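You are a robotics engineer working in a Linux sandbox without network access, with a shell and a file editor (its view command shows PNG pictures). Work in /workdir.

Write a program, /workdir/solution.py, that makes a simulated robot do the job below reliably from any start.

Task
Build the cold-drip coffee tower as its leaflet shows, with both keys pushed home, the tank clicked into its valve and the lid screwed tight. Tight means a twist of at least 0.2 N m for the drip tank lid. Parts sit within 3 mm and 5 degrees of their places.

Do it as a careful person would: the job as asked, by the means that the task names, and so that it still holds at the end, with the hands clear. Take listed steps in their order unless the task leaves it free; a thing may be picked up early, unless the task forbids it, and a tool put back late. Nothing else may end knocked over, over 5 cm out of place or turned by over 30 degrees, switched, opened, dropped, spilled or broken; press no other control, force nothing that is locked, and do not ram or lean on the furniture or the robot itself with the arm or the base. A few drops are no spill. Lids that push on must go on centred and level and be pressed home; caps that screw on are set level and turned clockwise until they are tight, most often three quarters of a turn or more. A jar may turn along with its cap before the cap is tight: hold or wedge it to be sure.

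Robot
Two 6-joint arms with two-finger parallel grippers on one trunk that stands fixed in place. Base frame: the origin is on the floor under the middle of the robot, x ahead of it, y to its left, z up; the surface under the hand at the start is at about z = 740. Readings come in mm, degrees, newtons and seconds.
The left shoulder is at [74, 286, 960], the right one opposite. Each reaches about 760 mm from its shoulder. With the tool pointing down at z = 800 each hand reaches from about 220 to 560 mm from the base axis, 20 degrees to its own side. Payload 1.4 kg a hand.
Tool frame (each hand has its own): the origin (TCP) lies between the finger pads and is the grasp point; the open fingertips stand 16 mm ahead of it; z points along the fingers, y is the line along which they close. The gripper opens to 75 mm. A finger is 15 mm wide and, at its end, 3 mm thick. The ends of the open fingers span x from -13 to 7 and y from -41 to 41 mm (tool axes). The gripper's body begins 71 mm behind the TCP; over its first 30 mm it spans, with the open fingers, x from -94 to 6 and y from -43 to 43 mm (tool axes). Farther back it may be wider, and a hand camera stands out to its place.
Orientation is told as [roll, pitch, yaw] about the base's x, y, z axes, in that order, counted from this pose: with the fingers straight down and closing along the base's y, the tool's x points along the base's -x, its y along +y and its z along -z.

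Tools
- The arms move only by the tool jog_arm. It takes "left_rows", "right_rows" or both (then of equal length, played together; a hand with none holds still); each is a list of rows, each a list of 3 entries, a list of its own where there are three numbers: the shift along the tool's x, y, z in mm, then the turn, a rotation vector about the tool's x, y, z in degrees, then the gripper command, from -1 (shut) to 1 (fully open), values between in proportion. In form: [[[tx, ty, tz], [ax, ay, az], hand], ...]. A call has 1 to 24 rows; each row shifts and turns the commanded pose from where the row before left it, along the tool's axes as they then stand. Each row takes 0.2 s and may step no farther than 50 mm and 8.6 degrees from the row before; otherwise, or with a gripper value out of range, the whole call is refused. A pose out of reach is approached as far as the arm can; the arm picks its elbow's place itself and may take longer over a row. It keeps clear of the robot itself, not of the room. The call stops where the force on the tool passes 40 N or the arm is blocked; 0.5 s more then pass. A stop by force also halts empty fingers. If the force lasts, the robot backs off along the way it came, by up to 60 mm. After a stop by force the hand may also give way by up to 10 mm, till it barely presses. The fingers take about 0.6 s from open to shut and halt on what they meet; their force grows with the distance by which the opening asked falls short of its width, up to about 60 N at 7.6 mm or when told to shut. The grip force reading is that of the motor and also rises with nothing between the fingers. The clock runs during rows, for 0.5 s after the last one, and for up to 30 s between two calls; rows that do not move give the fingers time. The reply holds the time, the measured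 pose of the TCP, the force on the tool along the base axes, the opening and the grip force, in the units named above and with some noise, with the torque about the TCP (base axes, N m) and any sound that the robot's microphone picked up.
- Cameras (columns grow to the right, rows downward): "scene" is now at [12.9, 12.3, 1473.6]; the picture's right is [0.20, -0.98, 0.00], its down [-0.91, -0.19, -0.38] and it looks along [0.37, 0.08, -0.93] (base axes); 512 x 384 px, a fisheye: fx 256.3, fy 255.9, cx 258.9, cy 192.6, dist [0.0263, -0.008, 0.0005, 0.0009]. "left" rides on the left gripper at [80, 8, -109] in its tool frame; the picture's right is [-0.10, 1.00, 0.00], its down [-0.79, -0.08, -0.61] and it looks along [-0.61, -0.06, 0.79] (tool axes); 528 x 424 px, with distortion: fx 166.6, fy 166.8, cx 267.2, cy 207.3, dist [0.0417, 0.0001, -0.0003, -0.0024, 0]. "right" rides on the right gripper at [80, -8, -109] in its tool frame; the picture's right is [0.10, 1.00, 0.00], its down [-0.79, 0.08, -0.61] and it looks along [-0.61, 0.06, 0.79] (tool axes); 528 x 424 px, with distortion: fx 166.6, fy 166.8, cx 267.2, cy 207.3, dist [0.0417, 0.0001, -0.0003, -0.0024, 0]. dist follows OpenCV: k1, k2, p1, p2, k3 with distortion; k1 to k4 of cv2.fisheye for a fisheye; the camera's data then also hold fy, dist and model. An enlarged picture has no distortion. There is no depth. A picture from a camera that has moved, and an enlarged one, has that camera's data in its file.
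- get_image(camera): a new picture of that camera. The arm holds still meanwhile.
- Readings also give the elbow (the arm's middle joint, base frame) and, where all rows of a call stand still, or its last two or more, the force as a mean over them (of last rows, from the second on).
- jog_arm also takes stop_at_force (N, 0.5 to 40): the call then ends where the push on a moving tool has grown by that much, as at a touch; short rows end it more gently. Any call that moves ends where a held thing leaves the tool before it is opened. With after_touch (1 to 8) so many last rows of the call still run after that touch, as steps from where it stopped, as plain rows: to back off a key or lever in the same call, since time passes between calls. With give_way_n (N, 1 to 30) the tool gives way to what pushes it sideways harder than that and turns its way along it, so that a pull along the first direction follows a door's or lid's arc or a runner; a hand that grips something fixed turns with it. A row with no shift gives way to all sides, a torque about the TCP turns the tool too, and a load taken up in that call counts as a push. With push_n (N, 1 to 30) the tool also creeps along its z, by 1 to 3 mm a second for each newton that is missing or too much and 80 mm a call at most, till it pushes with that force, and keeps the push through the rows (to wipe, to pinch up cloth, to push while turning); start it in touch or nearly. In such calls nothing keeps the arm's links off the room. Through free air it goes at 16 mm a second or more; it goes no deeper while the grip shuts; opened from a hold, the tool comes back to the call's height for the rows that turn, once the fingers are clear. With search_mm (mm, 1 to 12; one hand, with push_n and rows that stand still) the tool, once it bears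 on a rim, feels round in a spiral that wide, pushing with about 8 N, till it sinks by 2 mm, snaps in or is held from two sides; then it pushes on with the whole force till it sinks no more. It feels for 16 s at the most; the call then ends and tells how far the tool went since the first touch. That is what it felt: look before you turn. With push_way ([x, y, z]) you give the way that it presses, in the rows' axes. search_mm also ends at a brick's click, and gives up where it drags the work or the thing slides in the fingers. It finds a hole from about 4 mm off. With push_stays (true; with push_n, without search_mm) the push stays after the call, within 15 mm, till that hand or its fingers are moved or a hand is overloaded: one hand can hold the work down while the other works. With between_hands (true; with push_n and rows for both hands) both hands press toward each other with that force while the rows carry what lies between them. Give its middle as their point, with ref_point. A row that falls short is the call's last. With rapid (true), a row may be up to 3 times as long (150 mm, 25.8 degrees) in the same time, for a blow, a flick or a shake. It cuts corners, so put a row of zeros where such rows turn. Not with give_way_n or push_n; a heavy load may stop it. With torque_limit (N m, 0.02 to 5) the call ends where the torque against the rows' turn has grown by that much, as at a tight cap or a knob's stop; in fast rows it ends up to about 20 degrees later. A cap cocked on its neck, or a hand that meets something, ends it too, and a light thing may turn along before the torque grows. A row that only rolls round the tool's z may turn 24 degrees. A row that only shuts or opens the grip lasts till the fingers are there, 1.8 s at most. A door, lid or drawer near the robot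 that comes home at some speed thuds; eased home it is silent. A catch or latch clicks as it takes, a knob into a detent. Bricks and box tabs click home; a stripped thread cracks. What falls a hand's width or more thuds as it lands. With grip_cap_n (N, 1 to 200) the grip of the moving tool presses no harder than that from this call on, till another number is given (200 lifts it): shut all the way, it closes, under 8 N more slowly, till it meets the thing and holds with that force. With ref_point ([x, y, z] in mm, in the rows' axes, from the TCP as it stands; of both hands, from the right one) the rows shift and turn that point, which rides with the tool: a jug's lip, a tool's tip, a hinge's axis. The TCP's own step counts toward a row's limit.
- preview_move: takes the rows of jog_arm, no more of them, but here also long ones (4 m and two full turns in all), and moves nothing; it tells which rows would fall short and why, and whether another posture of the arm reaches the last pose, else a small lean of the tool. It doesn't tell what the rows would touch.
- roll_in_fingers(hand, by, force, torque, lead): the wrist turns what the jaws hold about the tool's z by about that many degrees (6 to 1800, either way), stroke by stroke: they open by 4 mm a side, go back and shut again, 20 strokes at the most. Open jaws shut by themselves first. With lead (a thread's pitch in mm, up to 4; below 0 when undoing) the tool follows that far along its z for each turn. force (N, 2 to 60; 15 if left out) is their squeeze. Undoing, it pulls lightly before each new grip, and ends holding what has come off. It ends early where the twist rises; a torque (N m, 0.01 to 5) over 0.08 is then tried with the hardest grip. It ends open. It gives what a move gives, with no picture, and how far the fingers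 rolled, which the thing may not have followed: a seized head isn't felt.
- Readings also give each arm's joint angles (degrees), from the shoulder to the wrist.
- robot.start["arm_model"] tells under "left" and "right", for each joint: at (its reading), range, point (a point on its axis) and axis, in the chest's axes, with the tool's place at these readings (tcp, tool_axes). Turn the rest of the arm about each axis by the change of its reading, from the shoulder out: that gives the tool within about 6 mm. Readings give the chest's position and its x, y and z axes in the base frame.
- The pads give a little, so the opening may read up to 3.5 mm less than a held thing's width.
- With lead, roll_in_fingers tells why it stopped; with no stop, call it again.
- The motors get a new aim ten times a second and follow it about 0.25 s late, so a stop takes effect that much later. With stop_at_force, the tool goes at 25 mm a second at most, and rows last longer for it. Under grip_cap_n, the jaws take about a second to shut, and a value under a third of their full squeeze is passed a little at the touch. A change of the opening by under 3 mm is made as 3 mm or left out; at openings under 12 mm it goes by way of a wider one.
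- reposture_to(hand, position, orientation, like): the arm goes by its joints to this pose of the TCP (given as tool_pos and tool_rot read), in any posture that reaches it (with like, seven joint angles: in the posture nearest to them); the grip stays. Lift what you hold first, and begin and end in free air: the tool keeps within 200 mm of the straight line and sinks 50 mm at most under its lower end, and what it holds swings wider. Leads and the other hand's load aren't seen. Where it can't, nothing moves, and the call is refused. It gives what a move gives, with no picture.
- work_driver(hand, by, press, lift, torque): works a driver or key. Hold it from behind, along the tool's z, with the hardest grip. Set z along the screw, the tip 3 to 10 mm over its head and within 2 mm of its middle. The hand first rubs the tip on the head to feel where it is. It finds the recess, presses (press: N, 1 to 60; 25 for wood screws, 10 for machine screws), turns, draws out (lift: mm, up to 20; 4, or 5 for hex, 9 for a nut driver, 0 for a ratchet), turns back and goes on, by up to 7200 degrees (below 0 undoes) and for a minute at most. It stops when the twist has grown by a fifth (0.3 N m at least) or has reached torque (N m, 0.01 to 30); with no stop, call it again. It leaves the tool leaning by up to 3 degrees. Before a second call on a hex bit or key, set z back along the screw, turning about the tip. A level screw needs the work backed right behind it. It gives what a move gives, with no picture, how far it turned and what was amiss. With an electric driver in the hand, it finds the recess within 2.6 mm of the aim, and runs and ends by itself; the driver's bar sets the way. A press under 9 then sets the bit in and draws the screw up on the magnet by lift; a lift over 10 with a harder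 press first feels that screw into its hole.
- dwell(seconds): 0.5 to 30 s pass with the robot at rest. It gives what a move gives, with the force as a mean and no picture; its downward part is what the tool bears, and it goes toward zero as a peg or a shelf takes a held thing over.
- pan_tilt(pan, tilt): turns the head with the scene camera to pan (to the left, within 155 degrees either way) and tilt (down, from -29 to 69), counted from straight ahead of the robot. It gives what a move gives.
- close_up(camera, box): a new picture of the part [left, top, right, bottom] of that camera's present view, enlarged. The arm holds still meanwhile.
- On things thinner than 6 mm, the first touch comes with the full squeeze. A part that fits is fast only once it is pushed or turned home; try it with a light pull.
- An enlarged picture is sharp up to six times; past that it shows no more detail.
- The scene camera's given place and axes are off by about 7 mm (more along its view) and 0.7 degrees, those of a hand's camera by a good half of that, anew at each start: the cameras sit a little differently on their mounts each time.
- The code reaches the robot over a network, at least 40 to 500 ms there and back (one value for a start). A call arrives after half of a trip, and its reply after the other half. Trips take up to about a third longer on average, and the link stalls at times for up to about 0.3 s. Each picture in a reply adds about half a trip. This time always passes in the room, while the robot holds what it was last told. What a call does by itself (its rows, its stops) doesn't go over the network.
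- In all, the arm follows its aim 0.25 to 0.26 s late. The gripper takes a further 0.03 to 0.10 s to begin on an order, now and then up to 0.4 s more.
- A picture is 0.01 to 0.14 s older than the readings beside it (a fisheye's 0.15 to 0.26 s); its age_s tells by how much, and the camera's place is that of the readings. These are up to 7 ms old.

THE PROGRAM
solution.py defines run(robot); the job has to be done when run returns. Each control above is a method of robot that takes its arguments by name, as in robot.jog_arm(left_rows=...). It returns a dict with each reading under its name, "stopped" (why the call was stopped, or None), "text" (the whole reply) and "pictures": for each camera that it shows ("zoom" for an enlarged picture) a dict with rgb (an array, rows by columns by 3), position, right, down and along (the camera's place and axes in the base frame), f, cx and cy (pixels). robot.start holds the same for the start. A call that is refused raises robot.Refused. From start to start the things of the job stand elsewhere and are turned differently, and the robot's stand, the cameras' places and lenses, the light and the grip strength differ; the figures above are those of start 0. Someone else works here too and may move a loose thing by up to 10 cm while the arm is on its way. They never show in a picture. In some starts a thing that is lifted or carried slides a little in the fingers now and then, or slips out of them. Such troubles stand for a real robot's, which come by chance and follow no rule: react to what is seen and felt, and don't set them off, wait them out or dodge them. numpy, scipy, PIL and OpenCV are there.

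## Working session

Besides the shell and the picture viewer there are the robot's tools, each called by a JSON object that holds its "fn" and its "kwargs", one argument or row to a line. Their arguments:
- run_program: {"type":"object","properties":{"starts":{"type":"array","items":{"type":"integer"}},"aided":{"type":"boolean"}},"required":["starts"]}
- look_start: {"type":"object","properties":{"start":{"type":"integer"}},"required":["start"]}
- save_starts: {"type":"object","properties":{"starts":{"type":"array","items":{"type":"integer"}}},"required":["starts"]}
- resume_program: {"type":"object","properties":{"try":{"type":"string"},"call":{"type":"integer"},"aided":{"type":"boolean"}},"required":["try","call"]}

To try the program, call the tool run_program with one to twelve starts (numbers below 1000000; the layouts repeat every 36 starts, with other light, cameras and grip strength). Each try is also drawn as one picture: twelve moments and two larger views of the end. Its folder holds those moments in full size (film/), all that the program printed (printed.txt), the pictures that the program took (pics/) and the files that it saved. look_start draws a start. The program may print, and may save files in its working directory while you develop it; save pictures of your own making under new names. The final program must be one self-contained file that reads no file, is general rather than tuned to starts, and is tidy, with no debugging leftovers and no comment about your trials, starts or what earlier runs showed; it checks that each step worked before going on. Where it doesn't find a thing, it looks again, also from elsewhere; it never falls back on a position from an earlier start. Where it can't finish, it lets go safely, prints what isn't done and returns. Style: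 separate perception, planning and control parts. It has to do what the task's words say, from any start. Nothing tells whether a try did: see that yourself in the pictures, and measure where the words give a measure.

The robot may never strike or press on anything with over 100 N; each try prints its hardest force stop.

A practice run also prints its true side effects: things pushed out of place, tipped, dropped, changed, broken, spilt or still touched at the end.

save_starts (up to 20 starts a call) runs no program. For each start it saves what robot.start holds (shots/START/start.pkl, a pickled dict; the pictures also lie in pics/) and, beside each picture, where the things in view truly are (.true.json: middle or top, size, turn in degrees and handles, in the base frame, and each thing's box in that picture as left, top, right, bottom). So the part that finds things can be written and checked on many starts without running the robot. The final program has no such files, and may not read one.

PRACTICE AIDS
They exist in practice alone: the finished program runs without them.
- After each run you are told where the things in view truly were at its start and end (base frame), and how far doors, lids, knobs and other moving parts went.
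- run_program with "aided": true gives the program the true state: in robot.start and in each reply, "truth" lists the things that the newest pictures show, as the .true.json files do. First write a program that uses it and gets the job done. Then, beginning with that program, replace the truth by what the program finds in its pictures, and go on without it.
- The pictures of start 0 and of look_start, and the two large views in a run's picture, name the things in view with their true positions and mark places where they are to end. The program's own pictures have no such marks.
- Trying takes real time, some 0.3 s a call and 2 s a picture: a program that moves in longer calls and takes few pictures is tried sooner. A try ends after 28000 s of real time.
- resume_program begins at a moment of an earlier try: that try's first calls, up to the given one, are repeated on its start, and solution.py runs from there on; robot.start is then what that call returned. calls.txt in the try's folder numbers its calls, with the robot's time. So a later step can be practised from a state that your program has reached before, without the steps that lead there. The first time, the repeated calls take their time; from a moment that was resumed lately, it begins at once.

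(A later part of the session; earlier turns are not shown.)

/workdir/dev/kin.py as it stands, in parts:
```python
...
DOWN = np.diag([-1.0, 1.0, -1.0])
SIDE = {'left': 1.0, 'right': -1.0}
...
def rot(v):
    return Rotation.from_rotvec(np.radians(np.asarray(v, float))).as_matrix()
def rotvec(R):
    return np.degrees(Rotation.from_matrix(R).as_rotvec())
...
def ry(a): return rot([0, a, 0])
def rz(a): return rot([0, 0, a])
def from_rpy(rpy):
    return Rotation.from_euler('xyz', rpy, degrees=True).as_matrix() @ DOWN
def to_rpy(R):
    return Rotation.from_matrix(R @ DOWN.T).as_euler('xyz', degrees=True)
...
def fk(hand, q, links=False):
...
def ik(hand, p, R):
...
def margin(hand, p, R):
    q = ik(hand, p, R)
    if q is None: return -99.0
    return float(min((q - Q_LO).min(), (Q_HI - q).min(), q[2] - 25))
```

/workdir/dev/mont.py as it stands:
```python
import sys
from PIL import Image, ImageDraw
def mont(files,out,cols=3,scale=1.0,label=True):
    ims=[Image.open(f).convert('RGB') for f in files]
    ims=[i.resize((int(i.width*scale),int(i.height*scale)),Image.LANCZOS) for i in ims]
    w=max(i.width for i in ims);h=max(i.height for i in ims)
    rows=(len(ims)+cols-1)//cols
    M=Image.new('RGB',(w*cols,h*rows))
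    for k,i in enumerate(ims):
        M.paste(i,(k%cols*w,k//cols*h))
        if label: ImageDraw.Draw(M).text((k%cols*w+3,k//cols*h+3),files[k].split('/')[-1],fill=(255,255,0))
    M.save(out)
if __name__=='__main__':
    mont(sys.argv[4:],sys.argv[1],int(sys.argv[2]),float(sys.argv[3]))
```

View /tmp/m.png

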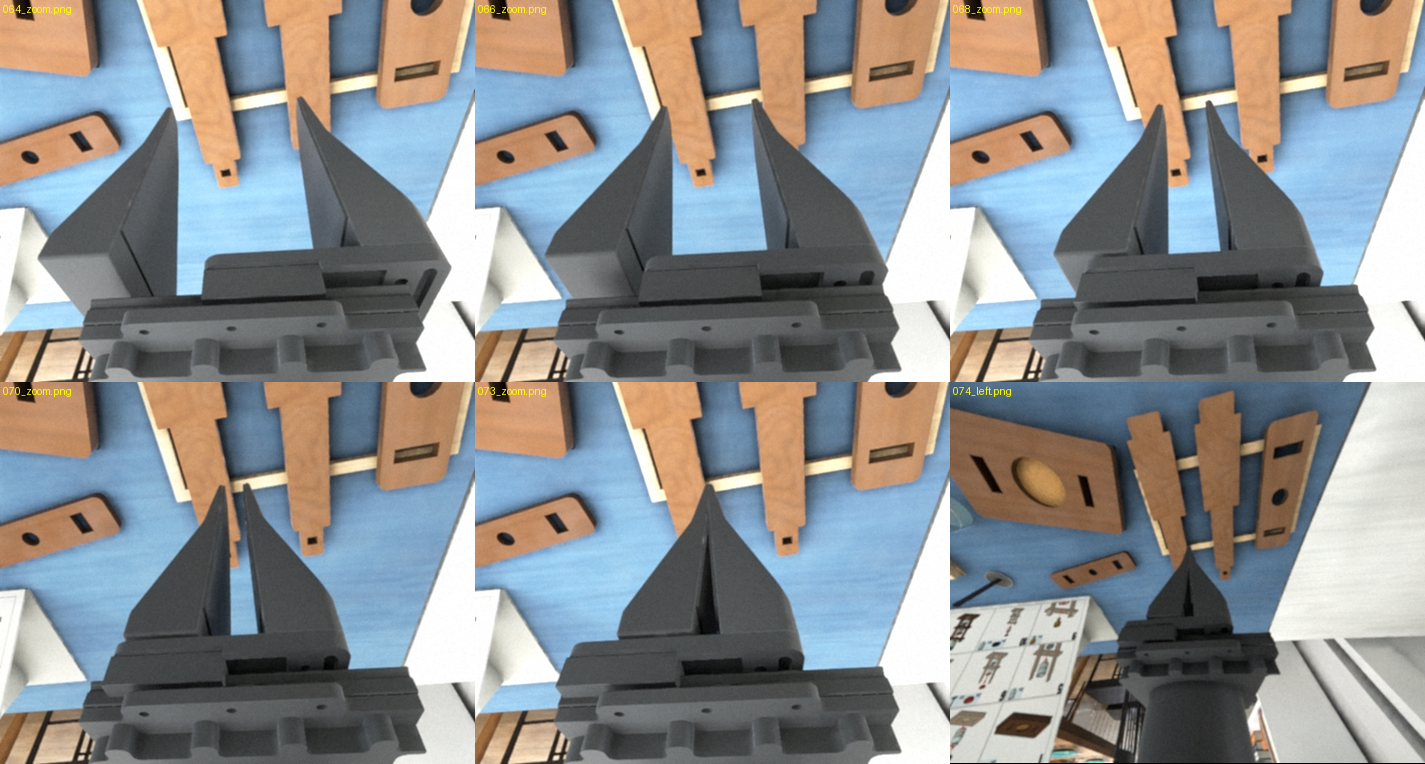

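```bash
cd /workdir; cat > dev/exlib.py <<'EOF'
import time, pickle, cv2
np.set_printoptions(precision=2,suppress=True,linewidth=200)
CAMP={'left':np.array([80,8,-109.]),'right':np.array([80,-8,-109.])}
def project_raw(pic,P):
    d=np.asarray(P,float)-pic['position']
    x,y,z=d@pic['right'],d@pic['down'],d@pic['along']
    k=pic['dist']
    if pic['model']=='fisheye':
        r=np.hypot(x,y);th=np.arctan2(r,z);s=th*(1+k[0]*th**2+k[1]*th**4+k[2]*th**6+k[3]*th**8)/np.maximum(r,1e-9)
        a,b=x*s,y*s
    else:
        x,y=x/z,y/z;r2=x*x+y*y;s=1+k[0]*r2+k[1]*r2*r2+k[4]*r2**3
        a=x*s+2*k[2]*x*y+k[3]*(r2+2*x*x);b=y*s+k[2]*(r2+2*y*y)+2*k[3]*x*y
    return np.stack([pic['f']*a+pic['cx'],pic['fy']*b+pic['cy']],-1)
class Ex:
    def __init__(s,robot):
        s.robot=robot;s.r=robot.start;s.cmd={h:s.pose(h) for h in SIDE};s.g={h:1.0 for h in SIDE};s.log=[]
        s.truth={}
        s.take(robot.start)
    def take(s,r):
        if 'left_tool_pos' in r: s.r=r
        for t in r.get('truth',[]):
            s.truth.setdefault(t['name'],[])
            if not any(np.allclose(t['centre'],u['centre'],atol=3) for u in s.truth[t['name']]): s.truth[t['name']].append(t)
        return r
    def pose(s,h): return np.array(s.r[h+'_tool_pos']),from_rpy(s.r[h+'_tool_rot'])
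    def play(s,h,poses,**kw):
        rows=[];p0,R0=s.cmd[h]
        for p,R in poses:
            rows.append([list(map(float,R0.T@(p-p0))),list(map(float,rotvec(R0.T@R))),float(s.g[h])]);p0,R0=p,R
        for i in range(0,len(rows),24):
            r=s.take(s.robot.jog_arm(**{h+'_rows':rows[i:i+24]},**kw))
            if r['stopped']:
                print('STOP',r['stopped']);s.cmd[h]=s.pose(h);return r
        s.cmd[h]=(p0,R0);return r
    def line(s,h,p,R=None,step=30,**kw):
        p0,R0=s.cmd[h];R=R0 if R is None else R;p=np.asarray(p,float);v=rotvec(R0.T@R)
        n=int(max(1,np.ceil(np.linalg.norm(p-p0)/step),np.ceil(np.linalg.norm(v)/7)))
        return s.play(h,[(p0+(p-p0)*k/n,R0@rot(v*k/n)) for k in range(1,n+1)],**kw)
    def joint(s,h,p,R):
        q0=ik(h,*s.cmd[h]);q1=ik(h,p,R)
        assert margin(h,p,R)>0,(p,q1)
        n=1
        while True:
            ps=[fk(h,q0+(q1-q0)*k/n) for k in range(n+1)]
            if all(np.linalg.norm(a[0]-b[0])<40 and np.linalg.norm(rotvec(a[1].T@b[1]))<8 for a,b in zip(ps,ps[1:])): break
            n+=1
        return s.play(h,ps[1:])
    def grip(s,h,w,**kw):
        s.g[h]=w/37.5-1;return s.play(h,[s.cmd[h]],**kw)
    def shot(s,cam,tag=''):
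        r=s.take(s.robot.get_image(camera=cam));p=r['pictures'][cam];s.last=getattr(s,'last',{});s.last[cam]=p
        s.log.append(dict(cam=cam,tag=tag,pic=p,raw=True,r={k:v for k,v in s.r.items() if k!='pictures'},truth=r.get('truth')));return p
    def zoom(s,cam,P,rad,tag=''):
        p=s.last[cam];P=np.asarray(P,float)
        uv=project_raw(p,P+rad*np.array([p['right'],-p['right'],p['down'],-p['down']]))
        c=uv.mean(0);w=max(np.ptp(uv,axis=0).max()/2,20);H,W=p['rgb'].shape[:2]
        box=[max(0,c[0]-w),max(0,c[1]-w),min(W,c[0]+w),min(H,c[1]+w)]
        r=s.take(s.robot.close_up(camera=cam,box=[int(b) for b in box]));z=r['pictures']['zoom']
        s.log.append(dict(cam=cam,tag=tag,pic=z,raw=False,box=[int(b) for b in box],r={k:v for k,v in s.r.items() if k!='pictures'},truth=r.get('truth')));return z
    def save(s): pickle.dump(s.log,open('log.pkl','wb'))
def view_pose(h,T,dist,az,el,off=20):
    """camera looks toward azimuth az, el degrees below horizontal; target off degrees from the axis toward tool z"""
    d=rz(az)@ry(el)@[1,0,0]
    R=rz(az)@ry(-(90-el)+37.6-off)@DOWN
    return np.asarray(T,float)-dist*d-R@CAMP[h],R
EOF
cat > dev/ex2.py <<'EOF'
def run(robot):
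    e=Ex(robot);T=lambda n,i=0:e.truth[n][i]
    e.joint('left',[170,560,980],from_rpy([0,0,60]))
    e.joint('right',[170,-560,980],from_rpy([0,0,-60]))
    robot.pan_tilt(pan=0,tilt=60); e.shot('scene')
    for n,r in (('coffee tower base',125),('narrow shelf',100),('wide shelf',100),('stepped upright',150)):
        e.zoom('scene',T(n)['centre'],r,n)
    # flat parts from above with the left hand
    for n,i,d,pts in (('coffee tower base',0,210,[(0,0,110),(55,0,40),(-55,0,40),(0,0,45)]),('narrow shelf',0,190,[(0,0,100),(55,0,40),(-55,0,40),(0,0,30)]),('wide shelf',0,190,[(0,0,100),(55,0,40),(-55,0,40),(0,0,30)]),('stepped upright',0,210,[(0,0,150),(0,115,35),(0,-115,40),(0,0,40)])):
        t=T(n,i);c=np.array(t['centre']);c[2]=t['foot_top_z'][1]
        az=np.degrees(np.arctan2(c[1]-300,c[0]-60))
        for el,dd in ((85,d),(45,d+30)):
            p,R=view_pose('left',c,dd,az,el,28)
            if margin('left',p,R)<1: print('no',n,el);continue
            e.joint('left',p,R);e.shot('left',n)
            for a,b,r in (pts if el>60 else pts[:1]): e.zoom('left',c+rz(t['yaw'])@[a,b,0],r,n)
    e.joint('left',[300,350,950],from_rpy([0,0,0]))
    p,R=view_pose('left',[400,-80,880],190,-60,5,25);print(p,margin('left',p,R))
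    e.joint('right',[350,-300,950],from_rpy([0,0,0]))
    for n,i,zg,w in (('coffee carafe',0,790,75),('carafe funnel',0,760,75),('grounds chamber',0,808,75),('mesh filter',0,800,40),('drip spreader',0,760,75),('drip valve',0,779,60),('drip tank lid',0,759,75),('tusk key',1,760,50),('drip tank',0,772,75)):
        t=T(n,i);c=np.array(t['centre']);az=np.degrees(np.arctan2(c[1]+300,c[0]-60))
        for el in (80,35):
            p,R=view_pose('right',c,190 if el>60 else 260,az,el,30 if el>60 else 40)
            if margin('right',p,R)<1: print('no',n,el);continue
            e.joint('right',p,R);e.shot('right',n);e.zoom('right',c,max(t['size'])*0.75+10,n)
        e.joint('right',[350,-300,950],from_rpy([0,0,0]))
    e.save()
EOF
cat dev/kin.py dev/exlib.py dev/ex2.py > solution.py
```

```text
(no output)
```

{"fn": "run_program", "kwargs": {
  "starts": [0],
  "aided": true
}}

```text
start 0: the program ran to its end; ended at 82 s after 73 calls; force stops 0; side effects: none; picture: runs/006_start0/film.png
truly, at the start (base frame, mm): coffee tower base middle [423.0, 50.0, 752.0], turned -102.0 degrees; stepped upright middle [498.0, 222.0, 754.0], turned -84.0 degrees; tusk key middle [268.0, 73.0, 751.0], turned -132.0 degrees; stepped upright middle [489.0, 309.0, 754.0], turned -84.0 degrees; tusk key middle [299.0, -306.0, 751.0], turned -90.0 degrees; wide shelf middle [465.0, 399.0, 753.0], turned 6.0 degrees; narrow shelf middle [585.0, 41.0, 745.0], turned 103.0 degrees; coffee carafe middle [452.0, -119.0, 776.0], turned -176.0 degrees; carafe funnel middle [262.0, -143.0, 749.0], turned -26.0 degrees; grounds chamber middle [421.0, -281.0, 780.0], turned 135.0 degrees; mesh filter middle [589.0, -154.0, 777.0], turned -10.0 degrees; drip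 spreader middle [280.0, -29.0, 748.0], turned 138.0 degrees; drip valve middle [548.0, -466.0, 762.0], turned 79.0 degrees; drip tank middle [357.0, -170.0, 769.0], turned 179.0 degrees; drip tank lid middle [414.0, -379.0, 747.0], turned -89.0 degrees; draining block middle [540.0, -305.0, 749.0], turned -90.0 degrees
truly, at the end (base frame, mm): coffee tower base middle [423.0, 50.0, 752.0], turned -102.0 degrees; stepped upright middle [498.0, 222.0, 754.0], turned -84.0 degrees; tusk key middle [268.0, 73.0, 751.0], turned -132.0 degrees; stepped upright middle [489.0, 309.0, 754.0], turned -84.0 degrees; tusk key middle [299.0, -306.0, 751.0], turned -90.0 degrees; wide shelf middle [465.0, 399.0, 753.0], turned 6.0 degrees; narrow shelf middle [585.0, 41.0, 745.0], turned 103.0 degrees; coffee carafe middle [452.0, -119.0, 776.0], turned -176.0 degrees; carafe funnel middle [262.0, -143.0, 749.0], turned -26.0 degrees; grounds chamber middle [421.0, -281.0, 780.0], turned 135.0 degrees; mesh filter middle [589.0, -154.0, 777.0], turned -10.0 degrees; drip spreader middle [280.0, -29.0, 748.0], turned 138.0 degrees; drip valve middle [548.0, -466.0, 762.0], turned 79.0 degrees; drip tank middle [357.0, -170.0, 769.0], turned 179.0 degrees; drip tank lid middle [414.0, -379.0, 747.0], turned -89.0 degrees; batten rest middle [472.0, 313.0, 744.0], turned -84.0 degrees
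no coffee tower base 85
no narrow shelf 85
no wide shelf 85
no stepped upright 85
[362.48 -31.01 939.86] 36.08696213423096
no coffee carafe 80
no mesh filter 80
no drip valve 80
no tusk key 35
```

```bash
cd /workdir; ls runs/006*/ ; ls; python3 - <<'EOF'
import pickle,glob
from PIL import Image
L=pickle.load(open(glob.glob('runs/006*/log.pkl')[0],'rb'))
import os;os.makedirs('/tmp/v',exist_ok=True)
for i,l in enumerate(L):
    if not l['raw']:
        Image.fromarray(l['pic']['rgb']).save(f'/tmp/v/{i:02d}.png');print(i,l['cam'],l['tag'],l['box'],l['pic']['f'],l['pic']['cx'],l['pic']['cy'],l['pic']['rgb'].shape)
EOF
python3 dev/mont.py /tmp/m.png 5 0.85 $(ls /tmp/v/*.png | tail -14)
```

```text
calls.txt
film
film.png
log.pkl
pics
printed.txt
solution.py
dev
pics
runs
shots
solution.py
start0
1 scene coffee tower base [205, 160, 281, 236] 1690.8 363.6 218.9 (512, 512, 3)
2 scene narrow shelf [219, 132, 274, 187] 1910.0 351.1 508.5 (512, 512, 3)
3 scene wide shelf [118, 159, 174, 216] 1910.0 1167.0 298.5 (512, 512, 3)
4 scene stepped upright [152, 136, 238, 222] 1397.6 626.3 336.6 (512, 512, 3)
6 left coffee tower base [179, 27, 359, 207] 411.7 258.8 425.7 (425, 528, 3)
8 left narrow shelf [180, 19, 362, 202] 406.7 254.2 437.6 (425, 528, 3)
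10 left wide shelf [181, 26, 362, 207] 409.7 252.9 425.6 (425, 528, 3)
12 left stepped upright [144, 0, 396, 237] 314.4 257.9 369.0 (425, 528, 3)
14 right coffee carafe [210, 2, 327, 120] 653.9 257.9 761.0 (425, 528, 3)
16 right carafe funnel [218, 59, 314, 156] 762.5 268.7 657.2 (425, 528, 3)
18 right carafe funnel [233, 57, 302, 125] 1102.0 260.8 961.6 (425, 528, 3)
20 right grounds chamber [160, 51, 283, 174] 598.3 423.7 541.7 (425, 528, 3)
22 right grounds chamber [163, 0, 292, 95] 704.9 424.2 855.2 (425, 528, 3)
24 right mesh filter [128, 12, 244, 129] 643.7 563.7 715.4 (425, 528, 3)
26 right drip spreader [134, 79, 245, 191] 648.3 557.0 486.4 (425, 528, 3)
28 right drip spreader [169, 46, 253, 129] 896.5 556.9 835.3 (425, 528, 3)
30 right drip valve [164, 0, 257, 22] 1006.2 583.1 1235.6 (425, 528, 3)
32 right drip tank lid [194, 58, 284, 148] 821.5 400.2 712.6 (425, 528, 3)
34 right drip tank lid [189, 0, 297, 55] 847.6 379.6 1040.9 (425, 528, 3)
36 right tusk key [218, 82, 285, 149] 1094.0 365.5 803.6 (425, 528, 3)
38 right drip tank [141, 48, 294, 201] 480.3 402.2 442.5 (425, 528, 3)
40 right drip tank [157, 0, 296, 129] 592.1 403.0 694.8 (425, 528, 3)
```

View /tmp/m.png

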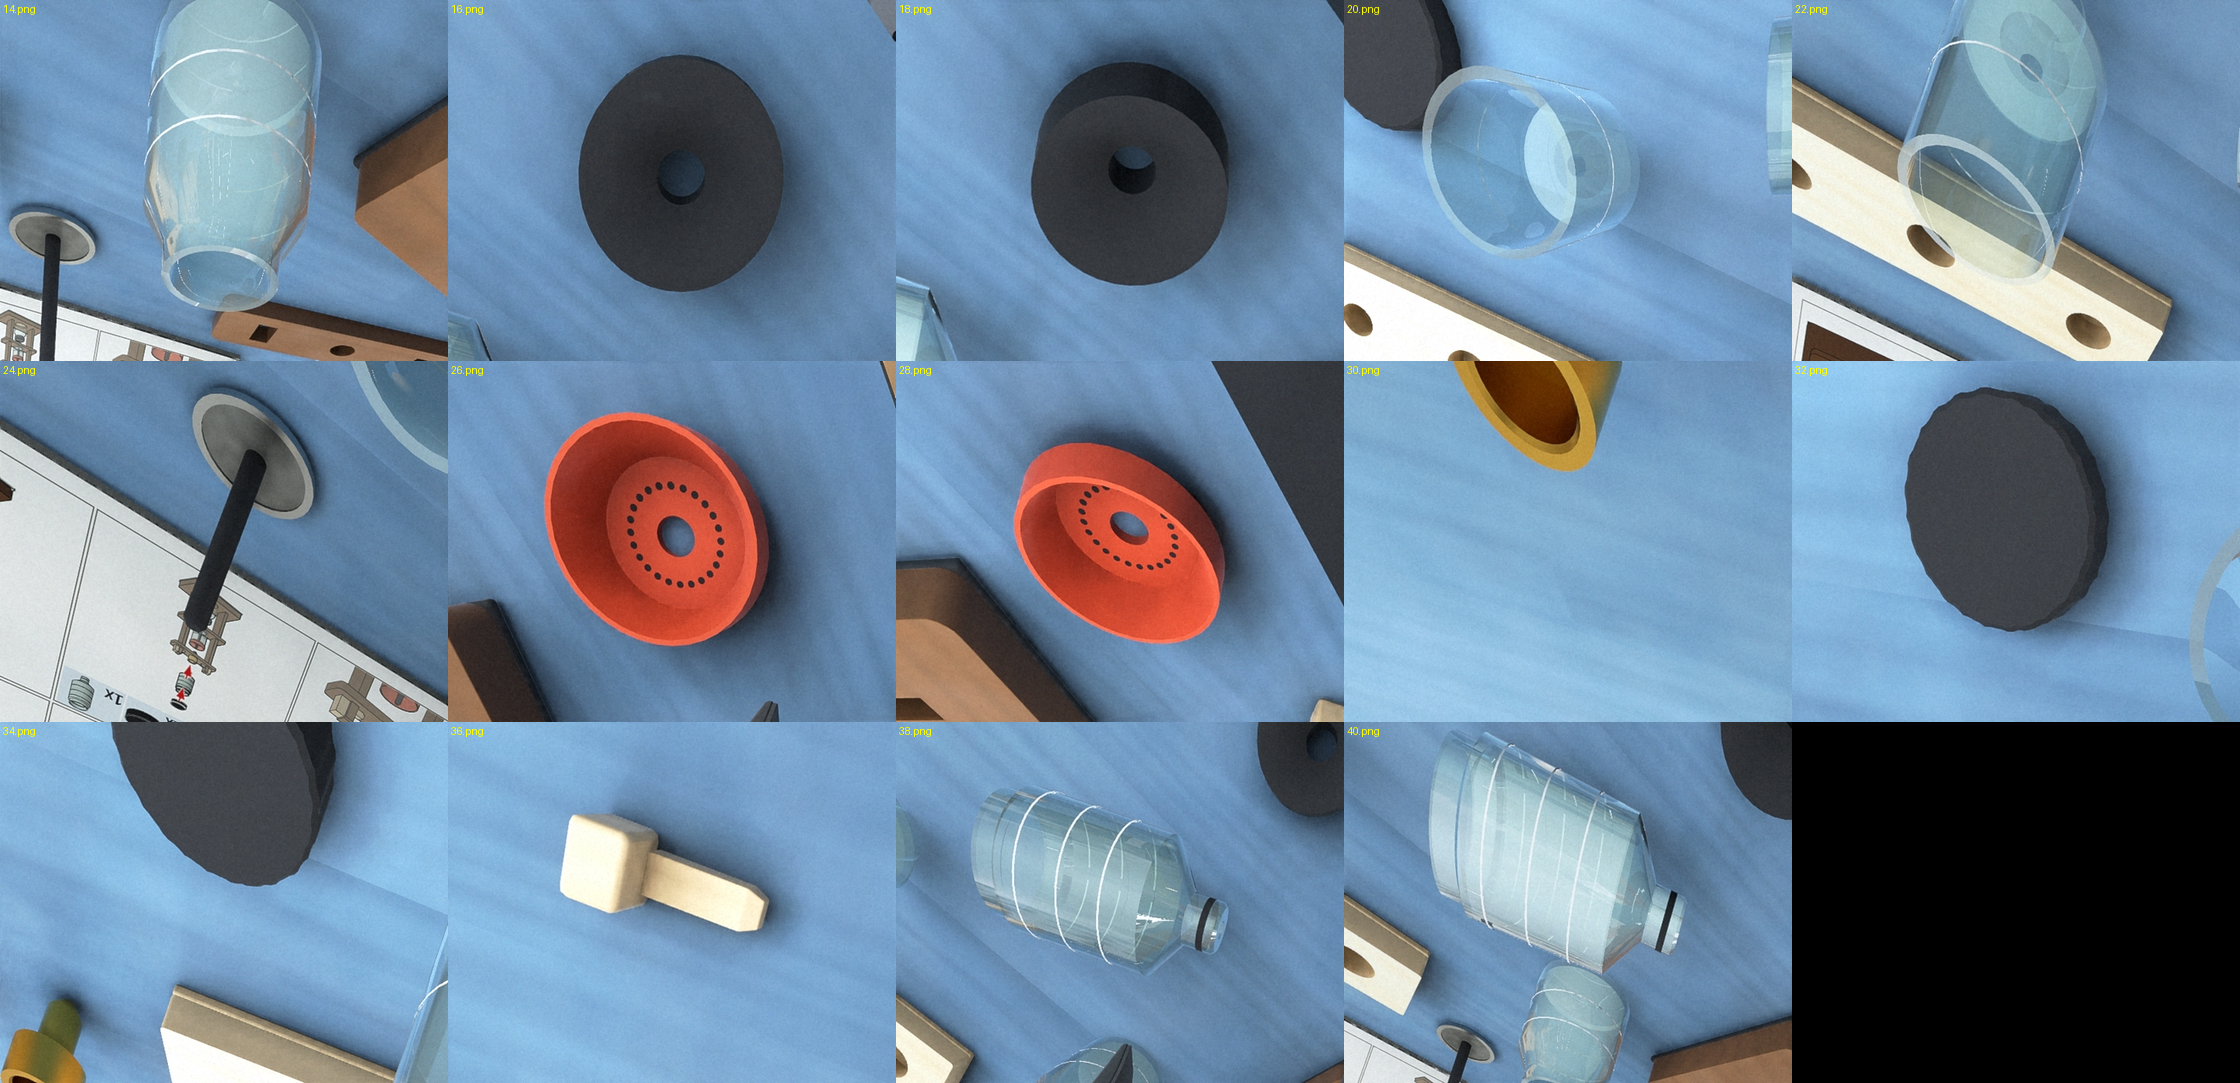

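```bash
cd /workdir; cat > /tmp/a.py <<'EOF'
import sys; sys.path.insert(0,'dev')
exec(open('dev/kin.py').read());exec(open('dev/exlib.py').read())
import glob
L=pickle.load(open(glob.glob('runs/006*/log.pkl')[0],'rb'))
for i,l in enumerate(L):
    if l['raw'] and l['cam']!='scene':
        h=l['cam'];r=l['r'];print(i,l['tag'],r[h+'_tool_pos'],r[h+'_tool_rot'],r[h+'_joint angles'], [x for x in r['text'].split('\n') if ':' not in x or 'short' in x or 'allow' in x])
for c in ([452,-119,776],[262,-143,749],[421,-281,780],[589,-154,777]):
    az=np.degrees(np.arctan2(c[1]+300,c[0]-60))
    for el in (80,35):
        p,R=view_pose('right',c,190 if el>60 else 260,az,el,30 if el>60 else 40);print(c,p,to_rpy(R),ik('right',p,R))
EOF
python3 /tmp/a.py
```

```text
5 coffee tower base [383.5, 68.1, 890.0] [0.0, -35.1, -34.4] [35.9, 10.4, 0.0, 118.6, 15.9, 90.9, 1.2] ["left joints allow a turn about the tool's z of: [120.0, -120.0]"]
7 narrow shelf [557.8, 43.6, 864.4] [0.2, -35.8, -26.5] [27.4, 46.0, 0.0, 71.2, 27.0, 90.7, 0.8] ["left joints allow a turn about the tool's z of: [120.0, -120.0]"]
9 wide shelf [441.2, 383.0, 867.7] [0.3, -35.3, 13.0] [-12.0, 11.2, 0.0, 123.5, 10.1, 90.8, 0.8] ["left joints allow a turn about the tool's z of: [120.0, -120.0]"]
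11 stepped upright [456.6, 221.9, 887.1] [0.0, -35.6, -9.9] [11.4, 11.7, 0.0, 118.1, 14.7, 90.9, 1.2] ["left joints allow a turn about the tool's z of: [120.0, -120.0]"]
13 coffee carafe [379.9, -144.6, 932.7] [0.3, -57.3, 24.7] [26.2, -14.7, 0.0, 145.7, -8.4, 91.0, 0.8] ["right joints allow a turn about the tool's z of: [120.0, -120.0]"]
15 carafe funnel [299.0, -105.4, 831.7] [0.2, -2.7, 37.9] [38.9, 23.2, 0.0, 111.4, 42.7, 89.8, 1.0] ["right joints allow a turn about the tool's z of: [120.0, -120.0]"]
17 carafe funnel [224.8, -161.2, 931.7] [-1.3, -32.0, 39.4] [41.6, -33.5, 0.0, 142.1, 39.4, 92.5, 1.9] ["right hand out of reach, approached as far as the arm can: row 6 (row 6: the arm would meet the robot's body; short by 16.0 mm and 6.0 degrees)", "right joints allow a turn about the tool's z of: [130.0, -130.0]"]
19 grounds chamber [449.2, -187.6, 872.2] [-13.5, 6.2, 14.7] [20.7, 51.8, 0.0, 57.0, 78.9, 102.8, 6.1] ["right joints allow a turn about the tool's z of: [110.0, -130.0]"]
21 grounds chamber [336.0, -198.8, 963.5] [-19.2, -47.1, 30.1] [31.2, -26.6, 0.0, 140.1, 19.6, 110.0, 0.8] ["right joints allow a turn about the tool's z of: [120.0, -120.0]"]
23 mesh filter [476.4, -65.1, 909.3] [-16.3, -44.5, 40.0] [34.0, 19.6, 0.0, 108.3, 6.5, 102.1, -4.3] ["right joints allow a turn about the tool's z of: [120.0, -110.0]"]
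25 drip spreader [228.4, 43.5, 795.3] [-3.0, 13.2, 62.3] [64.7, 57.4, 0.0, 65.6, 70.2, 92.5, 2.3] ["right joints allow a turn about the tool's z of: [120.0, -20.0]"]
27 drip spreader [175.8, -45.2, 902.6] [-3.3, -41.7, 65.6] [68.3, -22.5, 0.0, 147.8, 13.2, 95.2, 2.1] ["right joints allow a turn about the tool's z of: [120.0, -130.0]"]
29 drip valve [498.8, -325.6, 964.3] [-25.4, -51.3, 13.9] [3.8, 4.1, 0.0, 119.9, 2.3, 107.4, -6.6] ["right joints allow a turn about the tool's z of: [130.0, -110.0]"]
31 drip tank lid [468.0, -301.7, 869.7] [-15.3, 2.2, -0.5] [5.2, 47.8, 0.0, 64.0, 72.0, 105.0, 5.9] ["right joints allow a turn about the tool's z of: [110.0, -130.0]"]
33 drip tank lid [346.0, -280.5, 952.8] [-23.8, -50.3, 18.9] [16.7, -30.7, 0.0, 147.4, 12.5, 112.1, -1.5] ["right joints allow a turn about the tool's z of: [120.0, -120.0]"]
35 tusk key [337.8, -243.5, 866.8] [-14.0, 4.8, 10.3] [18.0, 23.1, 0.0, 105.4, 58.2, 103.2, 7.9] ["right joints allow a turn about the tool's z of: [110.0, -130.0]"]
37 drip tank [352.7, -83.2, 841.9] [-10.0, 10.2, 34.9] [40.0, 46.4, 0.0, 74.5, 70.1, 99.0, 5.1] ["right joints allow a turn about the tool's z of: [110.0, -120.0]"]
39 drip tank [256.9, -133.5, 941.8] [-12.9, -43.7, 45.6] [49.8, -32.7, 0.0, 145.3, 24.5, 105.7, 3.1] ["right joints allow a turn about the tool's z of: [120.0, -130.0]"]
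[452, -119, 776] [495.4  -90.15 857.56] [ 0.   -2.4  24.78] None
[452, -119, 776] [ 377.78 -144.46  933.8 ] [  0.   -57.4   24.78] [ 26.72 -15.32 146.02  -8.08  91.63   1.04]
[262, -143, 749] [ 297.75 -105.08  830.56] [ 0.   -2.4  37.86] [ 39.19  23.44 111.27  42.89  90.06   1.33]
[262, -143, 749] [ 195.46 -184.58  906.8 ] [  0.   -57.4   37.86] [ 45.28 -81.57 168.06  36.33  96.25   4.02]
[421, -281, 780] [ 472.01 -270.3   861.56] [ 0.   -2.4   3.01] [ 4.03 42.9  72.27 62.43 90.04  1.02]
[421, -281, 780] [ 342.64 -277.11  937.8 ] [  0.   -57.4    3.01] [  5.75 -36.84 155.98   3.48  92.31   1.48]
[589, -154, 777] [ 636.52 -132.59  858.56] [-0.   -2.4  15.43] None
[589, -154, 777] [ 511.63 -167.05  934.8 ] [  0.   -57.4   15.43] [ 16.72  10.73 120.93  -9.06  91.09   0.7 ]
```

```bash
cd /workdir; python3 dev/mont.py /tmp/m.png 4 1.0 $(ls /tmp/v/*.png | head -8)
```

```text
(no output)
```

View /tmp/m.png

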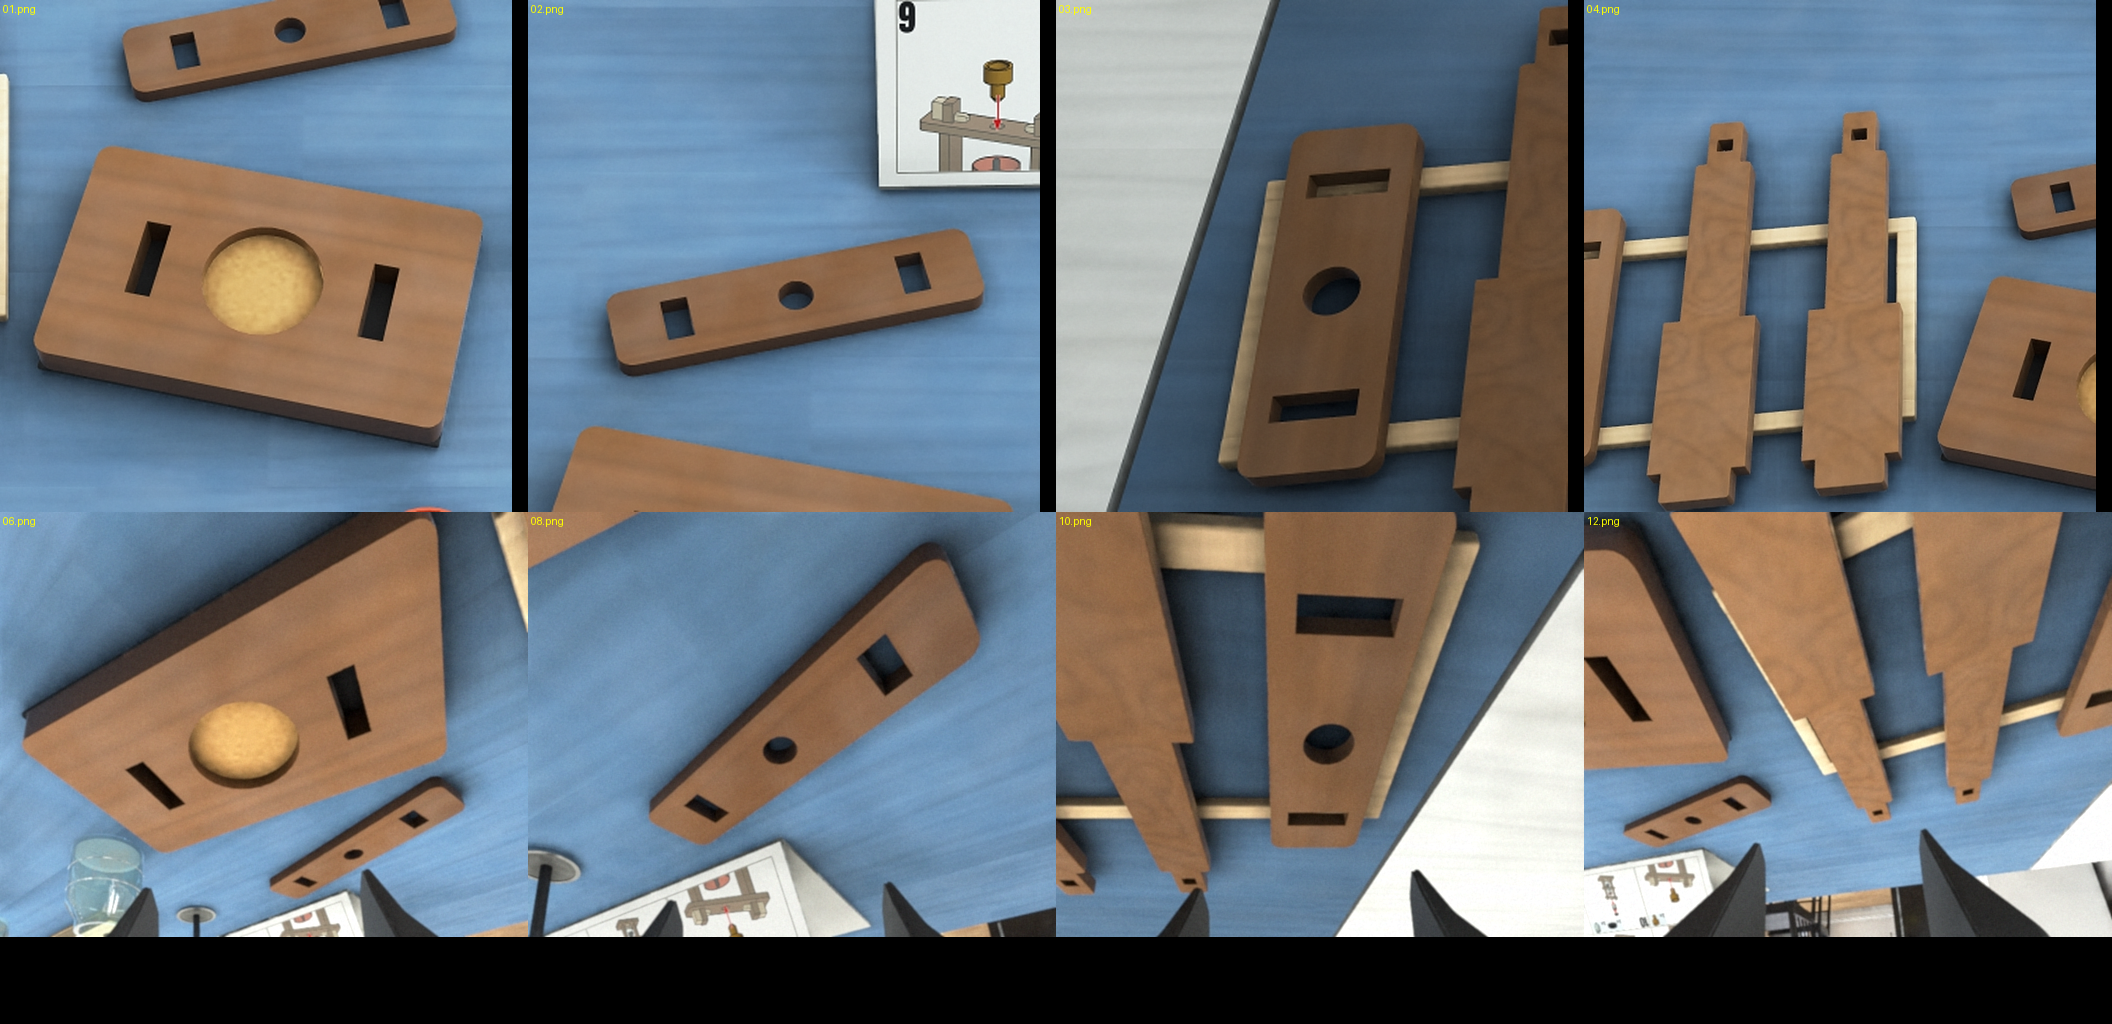

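```bash
cd /workdir; python3 - <<'EOF'
s=open('dev/exlib.py').read()
s=s.replace("            if r['stopped']:\n                print('STOP',r['stopped']);","            if r['stopped'] or 'out of reach' in r['text']:\n                print('STOP',r['stopped'],[x for x in r['text'].split('\\n') if 'reach' in x]);")
open('dev/exlib.py','w').write(s)
EOF
cat > dev/ex3.py <<'EOF'
def run(robot):
    e=Ex(robot);T=lambda n,i=0:e.truth[n][i]
    e.joint('left',[300,350,950],from_rpy([0,0,0]))
    S=np.array([400,-60,930.])
    for n,i,zg,w,cap,pit in (('coffee carafe',0,812,75,30,0),('carafe funnel',0,765,75,30,0),('grounds chamber',0,822,75,30,0),('mesh filter',0,808,40,30,-25),('drip spreader',0,766,75,20,0),('drip valve',0,786,60,30,-15),('drip tank lid',0,761,75,30,0),('tusk key',1,766,50,30,0),('drip tank',0,772,75,40,0)):
        t=T(n,i);c=np.array(t['centre']);az=np.degrees(np.arctan2(c[1]+300,c[0]-60))
        g=np.array([c[0],c[1],zg]);R=from_rpy([0,pit,az])
        if n=='tusk key':
            g=g+rz(t['yaw'])@[13,0,0];R=from_rpy([0,0,90])
        if n=='drip tank': R=from_rpy([0,0,25+90])
        e.g['right']=w/37.5-1
        e.joint('right',g+[0,0,110],R);e.line('right',g+[0,0,25]);e.shot('right',n+' pre');e.line('right',g,step=10)
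        r=e.grip('right',0,grip_cap_n=cap);print(n,r['right_opening'],r['right_grasp_force'],r['right_tool_pos'],g)
        e.line('right',g+[0,0,110],step=20)
        e.joint('right',S,from_rpy([0,0,30 if n not in('drip tank','tusk key') else 110]))
        e.shot('right',n+' held');e.zoom('right',S+[0,0,-20],50,n+' held')
        cc=S+[0,0,c[2]-zg]
        for az2,el,d,off in ((-70,0,150,10),(-70,-22,160,10),(-70,30,160,10)):
            p,Rv=view_pose('left',cc,d+40,az2,el,off)
            p,Rv=view_pose('left',cc,d+70,az2,el,off)
            if margin('left',p,Rv)<1: print('no',n,el,ik('left',p,Rv));continue
            e.joint('left',p,Rv);e.shot('left',n);e.zoom('left',cc,max(t['size'])*0.6+8,n)
        e.joint('right',g+[0,0,110],R);e.line('right',g+[0,0,20]);e.line('right',g+[0,0,1],step=6)
        e.grip('right',w);e.line('right',g+[0,0,110],step=20)
    e.save()
EOF
cat dev/kin.py dev/exlib.py dev/ex3.py > solution.py
cat > /tmp/a.py <<'EOF'
exec(open('dev/kin.py').read());exec(open('dev/exlib.py').read())
for z in (900,925):
  for el in (0,-22,30):
    p,R=view_pose('left',[400,-60,z],220,-70,el,10);print(p,to_rpy(R),ik('left',p,R))
EOF
python3 /tmp/a.py
```

```text
[362.95  18.4  920.4 ] [ -0.  -62.4 -70. ] [ 32.02   4.06 135.06 -15.57  56.95 -19.89]
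[362.49  19.67 886.57] [ -0.  -84.4 -70. ] [ 27.51  25.55 151.7  -79.68  47.76  -5.11]
[370.4   -2.06 960.83] [  0.  -32.4 -70. ] [ 40.87  17.6   91.18  42.21  74.88 -25.2 ]
[362.95  18.4  945.4 ] [ -0.  -62.4 -70. ] [ 32.02   0.75 131.85  -9.04  56.95 -19.89]
[362.49  19.67 911.57] [ -0.  -84.4 -70. ] [ 27.51  17.98 151.42 -71.82  47.76  -5.11]
[370.4   -2.06 985.83] [  0.  -32.4 -70. ] [ 40.87  17.38  85.79  47.83  74.88 -25.2 ]
```

```bash
cd /workdir; sed -i 's/view_pose(.left.,cc,d+70/view_pose("left",cc,d+95/' dev/ex3.py; cat dev/kin.py dev/exlib.py dev/ex3.py > solution.py
```

```text
(no output)
```

{"fn": "run_program", "kwargs": {
  "starts": [0],
  "aided": true
}}

```text
start 0: the program ran to its end; ended at 224 s after 202 calls; force stops 0; side effects: none; picture: runs/007_start0/film.png
truly, at the start (base frame, mm): coffee tower base middle [423.0, 50.0, 752.0], turned -102.0 degrees; stepped upright middle [498.0, 222.0, 754.0], turned -84.0 degrees; tusk key middle [268.0, 73.0, 751.0], turned -132.0 degrees; stepped upright middle [489.0, 309.0, 754.0], turned -84.0 degrees; tusk key middle [299.0, -306.0, 751.0], turned -90.0 degrees; wide shelf middle [465.0, 399.0, 753.0], turned 6.0 degrees; narrow shelf middle [585.0, 41.0, 745.0], turned 103.0 degrees; coffee carafe middle [452.0, -119.0, 776.0], turned -176.0 degrees; carafe funnel middle [262.0, -143.0, 749.0], turned -26.0 degrees; grounds chamber middle [421.0, -281.0, 780.0], turned 135.0 degrees; mesh filter middle [589.0, -154.0, 777.0], turned -10.0 degrees; drip spreader middle [280.0, -29.0, 748.0], turned 138.0 degrees; drip valve middle [548.0, -466.0, 762.0], turned 79.0 degrees; drip tank middle [357.0, -170.0, 769.0], turned 179.0 degrees; drip tank lid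 middle [414.0, -379.0, 747.0], turned -89.0 degrees; draining block middle [540.0, -305.0, 749.0], turned -90.0 degrees
truly, at the end (base frame, mm): coffee tower base middle [423.0, 50.0, 752.0], turned -102.0 degrees; stepped upright middle [498.0, 222.0, 754.0], turned -84.0 degrees; tusk key middle [268.0, 73.0, 751.0], turned -132.0 degrees; stepped upright middle [489.0, 309.0, 754.0], turned -84.0 degrees; tusk key middle [304.0, -293.0, 751.0], turned -90.0 degrees; wide shelf middle [465.0, 399.0, 753.0], turned 6.0 degrees; narrow shelf middle [585.0, 41.0, 745.0], turned 103.0 degrees; coffee carafe middle [453.0, -120.0, 776.0], turned -170.0 degrees; carafe funnel middle [296.0, -126.0, 749.0], turned -28.0 degrees; grounds chamber middle [424.0, -283.0, 780.0], turned 137.0 degrees; mesh filter middle [589.0, -155.0, 777.0], turned -10.0 degrees; drip spreader middle [280.0, -29.0, 748.0], turned 138.0 degrees; drip valve middle [548.0, -462.0, 762.0], turned 86.0 degrees; drip tank middle [370.0, -180.0, 769.0], turned 25.0 degrees; drip tank lid middle [415.0, -374.0, 747.0], turned -91.0 degrees; draining block middle [540.0, -305.0, 749.0], turned -90.0 degrees
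 [ 589. -154.  808.]
STOP None ['right hand out of reach, approached as far as the arm can: row 6 (row 6: the arm would meet the other arm; short by 14.0 mm and 2.0 degrees)']
STOP None ['right hand out of reach, approached as far as the arm can: row 1 (row 1: the arm would meet the other arm; short by 30.0 mm and 0.0 degrees)']
STOP None ['right hand out of reach, approached as far as the arm can: row 1 (row 1: the arm would meet the other arm; short by 9.0 mm and 0.0 degrees)']
drip spreader 0.0 0.1 [425.8, -40.9, 892.7] [280. -29. 766.]
STOP None ['right hand out of reach, approached as far as the arm can: row 1 (row 1: the arm would meet the other arm; short by 18.0 mm and 0.0 degrees)']
STOP None ['right hand out of reach, approached as far as the arm can: row 1 (row 1: the arm would meet the other arm; short by 24.0 mm and 4.0 degrees)']
STOP None ['right hand out of reach, approached as far as the arm can: row 1 (row 1: the arm would meet the other arm; short by 26.0 mm and 0.0 degrees)']
STOP None ['right hand out of reach, approached as far as the arm can: row 1 (row 1: the arm would meet the other arm; short by 6.0 mm and 0.0 degrees)']
STOP None ['right hand out of reach, approached as far as the arm can: row 1 (row 1: the arm would meet the other arm; short by 19.0 mm and 0.0 degrees)']
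drip valve 30.7 29.2 [549.3, -461.9, 791.9] [ 548. -466.  786.]
STOP None ['left hand out of reach, approached as far as the arm can: row 8 (row 8: the arm would meet the other arm; short by 4.0 mm and 1.0 degrees)']
drip tank lid 57.6 29.2 [414.4, -376.0, 764.1] [ 414. -379.  761.]
STOP None ['left hand out of reach, approached as far as the arm can: row 8 (row 8: the arm would meet the other arm; short by 12.0 mm and 3.0 degrees)']
tusk key 15.1 25.6 [297.7, -315.8, 767.6] [ 299. -319.  766.]
STOP None ['right hand out of reach, approached as far as the arm can: row 7 (row 7: the arm would meet the other arm; short by 9.0 mm and 1.0 degrees)']
STOP None ['left hand out of reach, approached as far as the arm can: row 8 (row 8: the arm would meet the other arm; short by 21.0 mm and 4.0 degrees)']
drip tank 57.4 35.8 [359.5, -153.7, 771.6] [ 357. -170.  772.]
STOP None ['right hand out of reach, approached as far as the arm can: row 2 (row 2: the arm would meet the other arm; short by 35.0 mm and 1.0 degrees)']
STOP None ['left hand out of reach, approached as far as the arm can: row 6 (row 6: the arm would meet the other arm; short by 10.0 mm and 3.0 degrees)']
```

```bash
cd /workdir; grep -v STOP runs/007*/printed.txt; rm /tmp/v/*; python3 - <<'EOF'
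import pickle,glob
from PIL import Image
L=pickle.load(open(glob.glob('runs/007*/log.pkl')[0],'rb'))
for i,l in enumerate(L):
    if not l['raw']:
        Image.fromarray(l['pic']['rgb'][::-1,::-1]).save(f'/tmp/v/{i:02d}.png')
EOF
python3 dev/mont.py /tmp/m.png 6 0.66 /tmp/v/*.png
```

```text
coffee carafe 40.8 30.1 [453.2, -118.7, 820.3] [ 452. -119.  812.]
no coffee carafe -22 [ 22.6   30.06 156.77 -88.59  42.9   -6.06]
carafe funnel 47.0 28.1 [261.7, -143.1, 765.9] [ 262. -143.  765.]
grounds chamber 50.4 27.8 [419.6, -281.4, 822.9] [ 421. -281.  822.]
no grounds chamber -22 [ 22.6   32.21 156.56 -90.53  42.9   -6.06]
mesh filter 6.7 51.5 [588.5, -153.9, 808.9] [ 589. -154.  808.]
drip spreader 0.0 0.1 [425.8, -40.9, 892.7] [280. -29. 766.]
drip valve 30.7 29.2 [549.3, -461.9, 791.9] [ 548. -466.  786.]
drip tank lid 57.6 29.2 [414.4, -376.0, 764.1] [ 414. -379.  761.]
tusk key 15.1 25.6 [297.7, -315.8, 767.6] [ 299. -319.  766.]
drip tank 57.4 35.8 [359.5, -153.7, 771.6] [ 357. -170.  772.]
```

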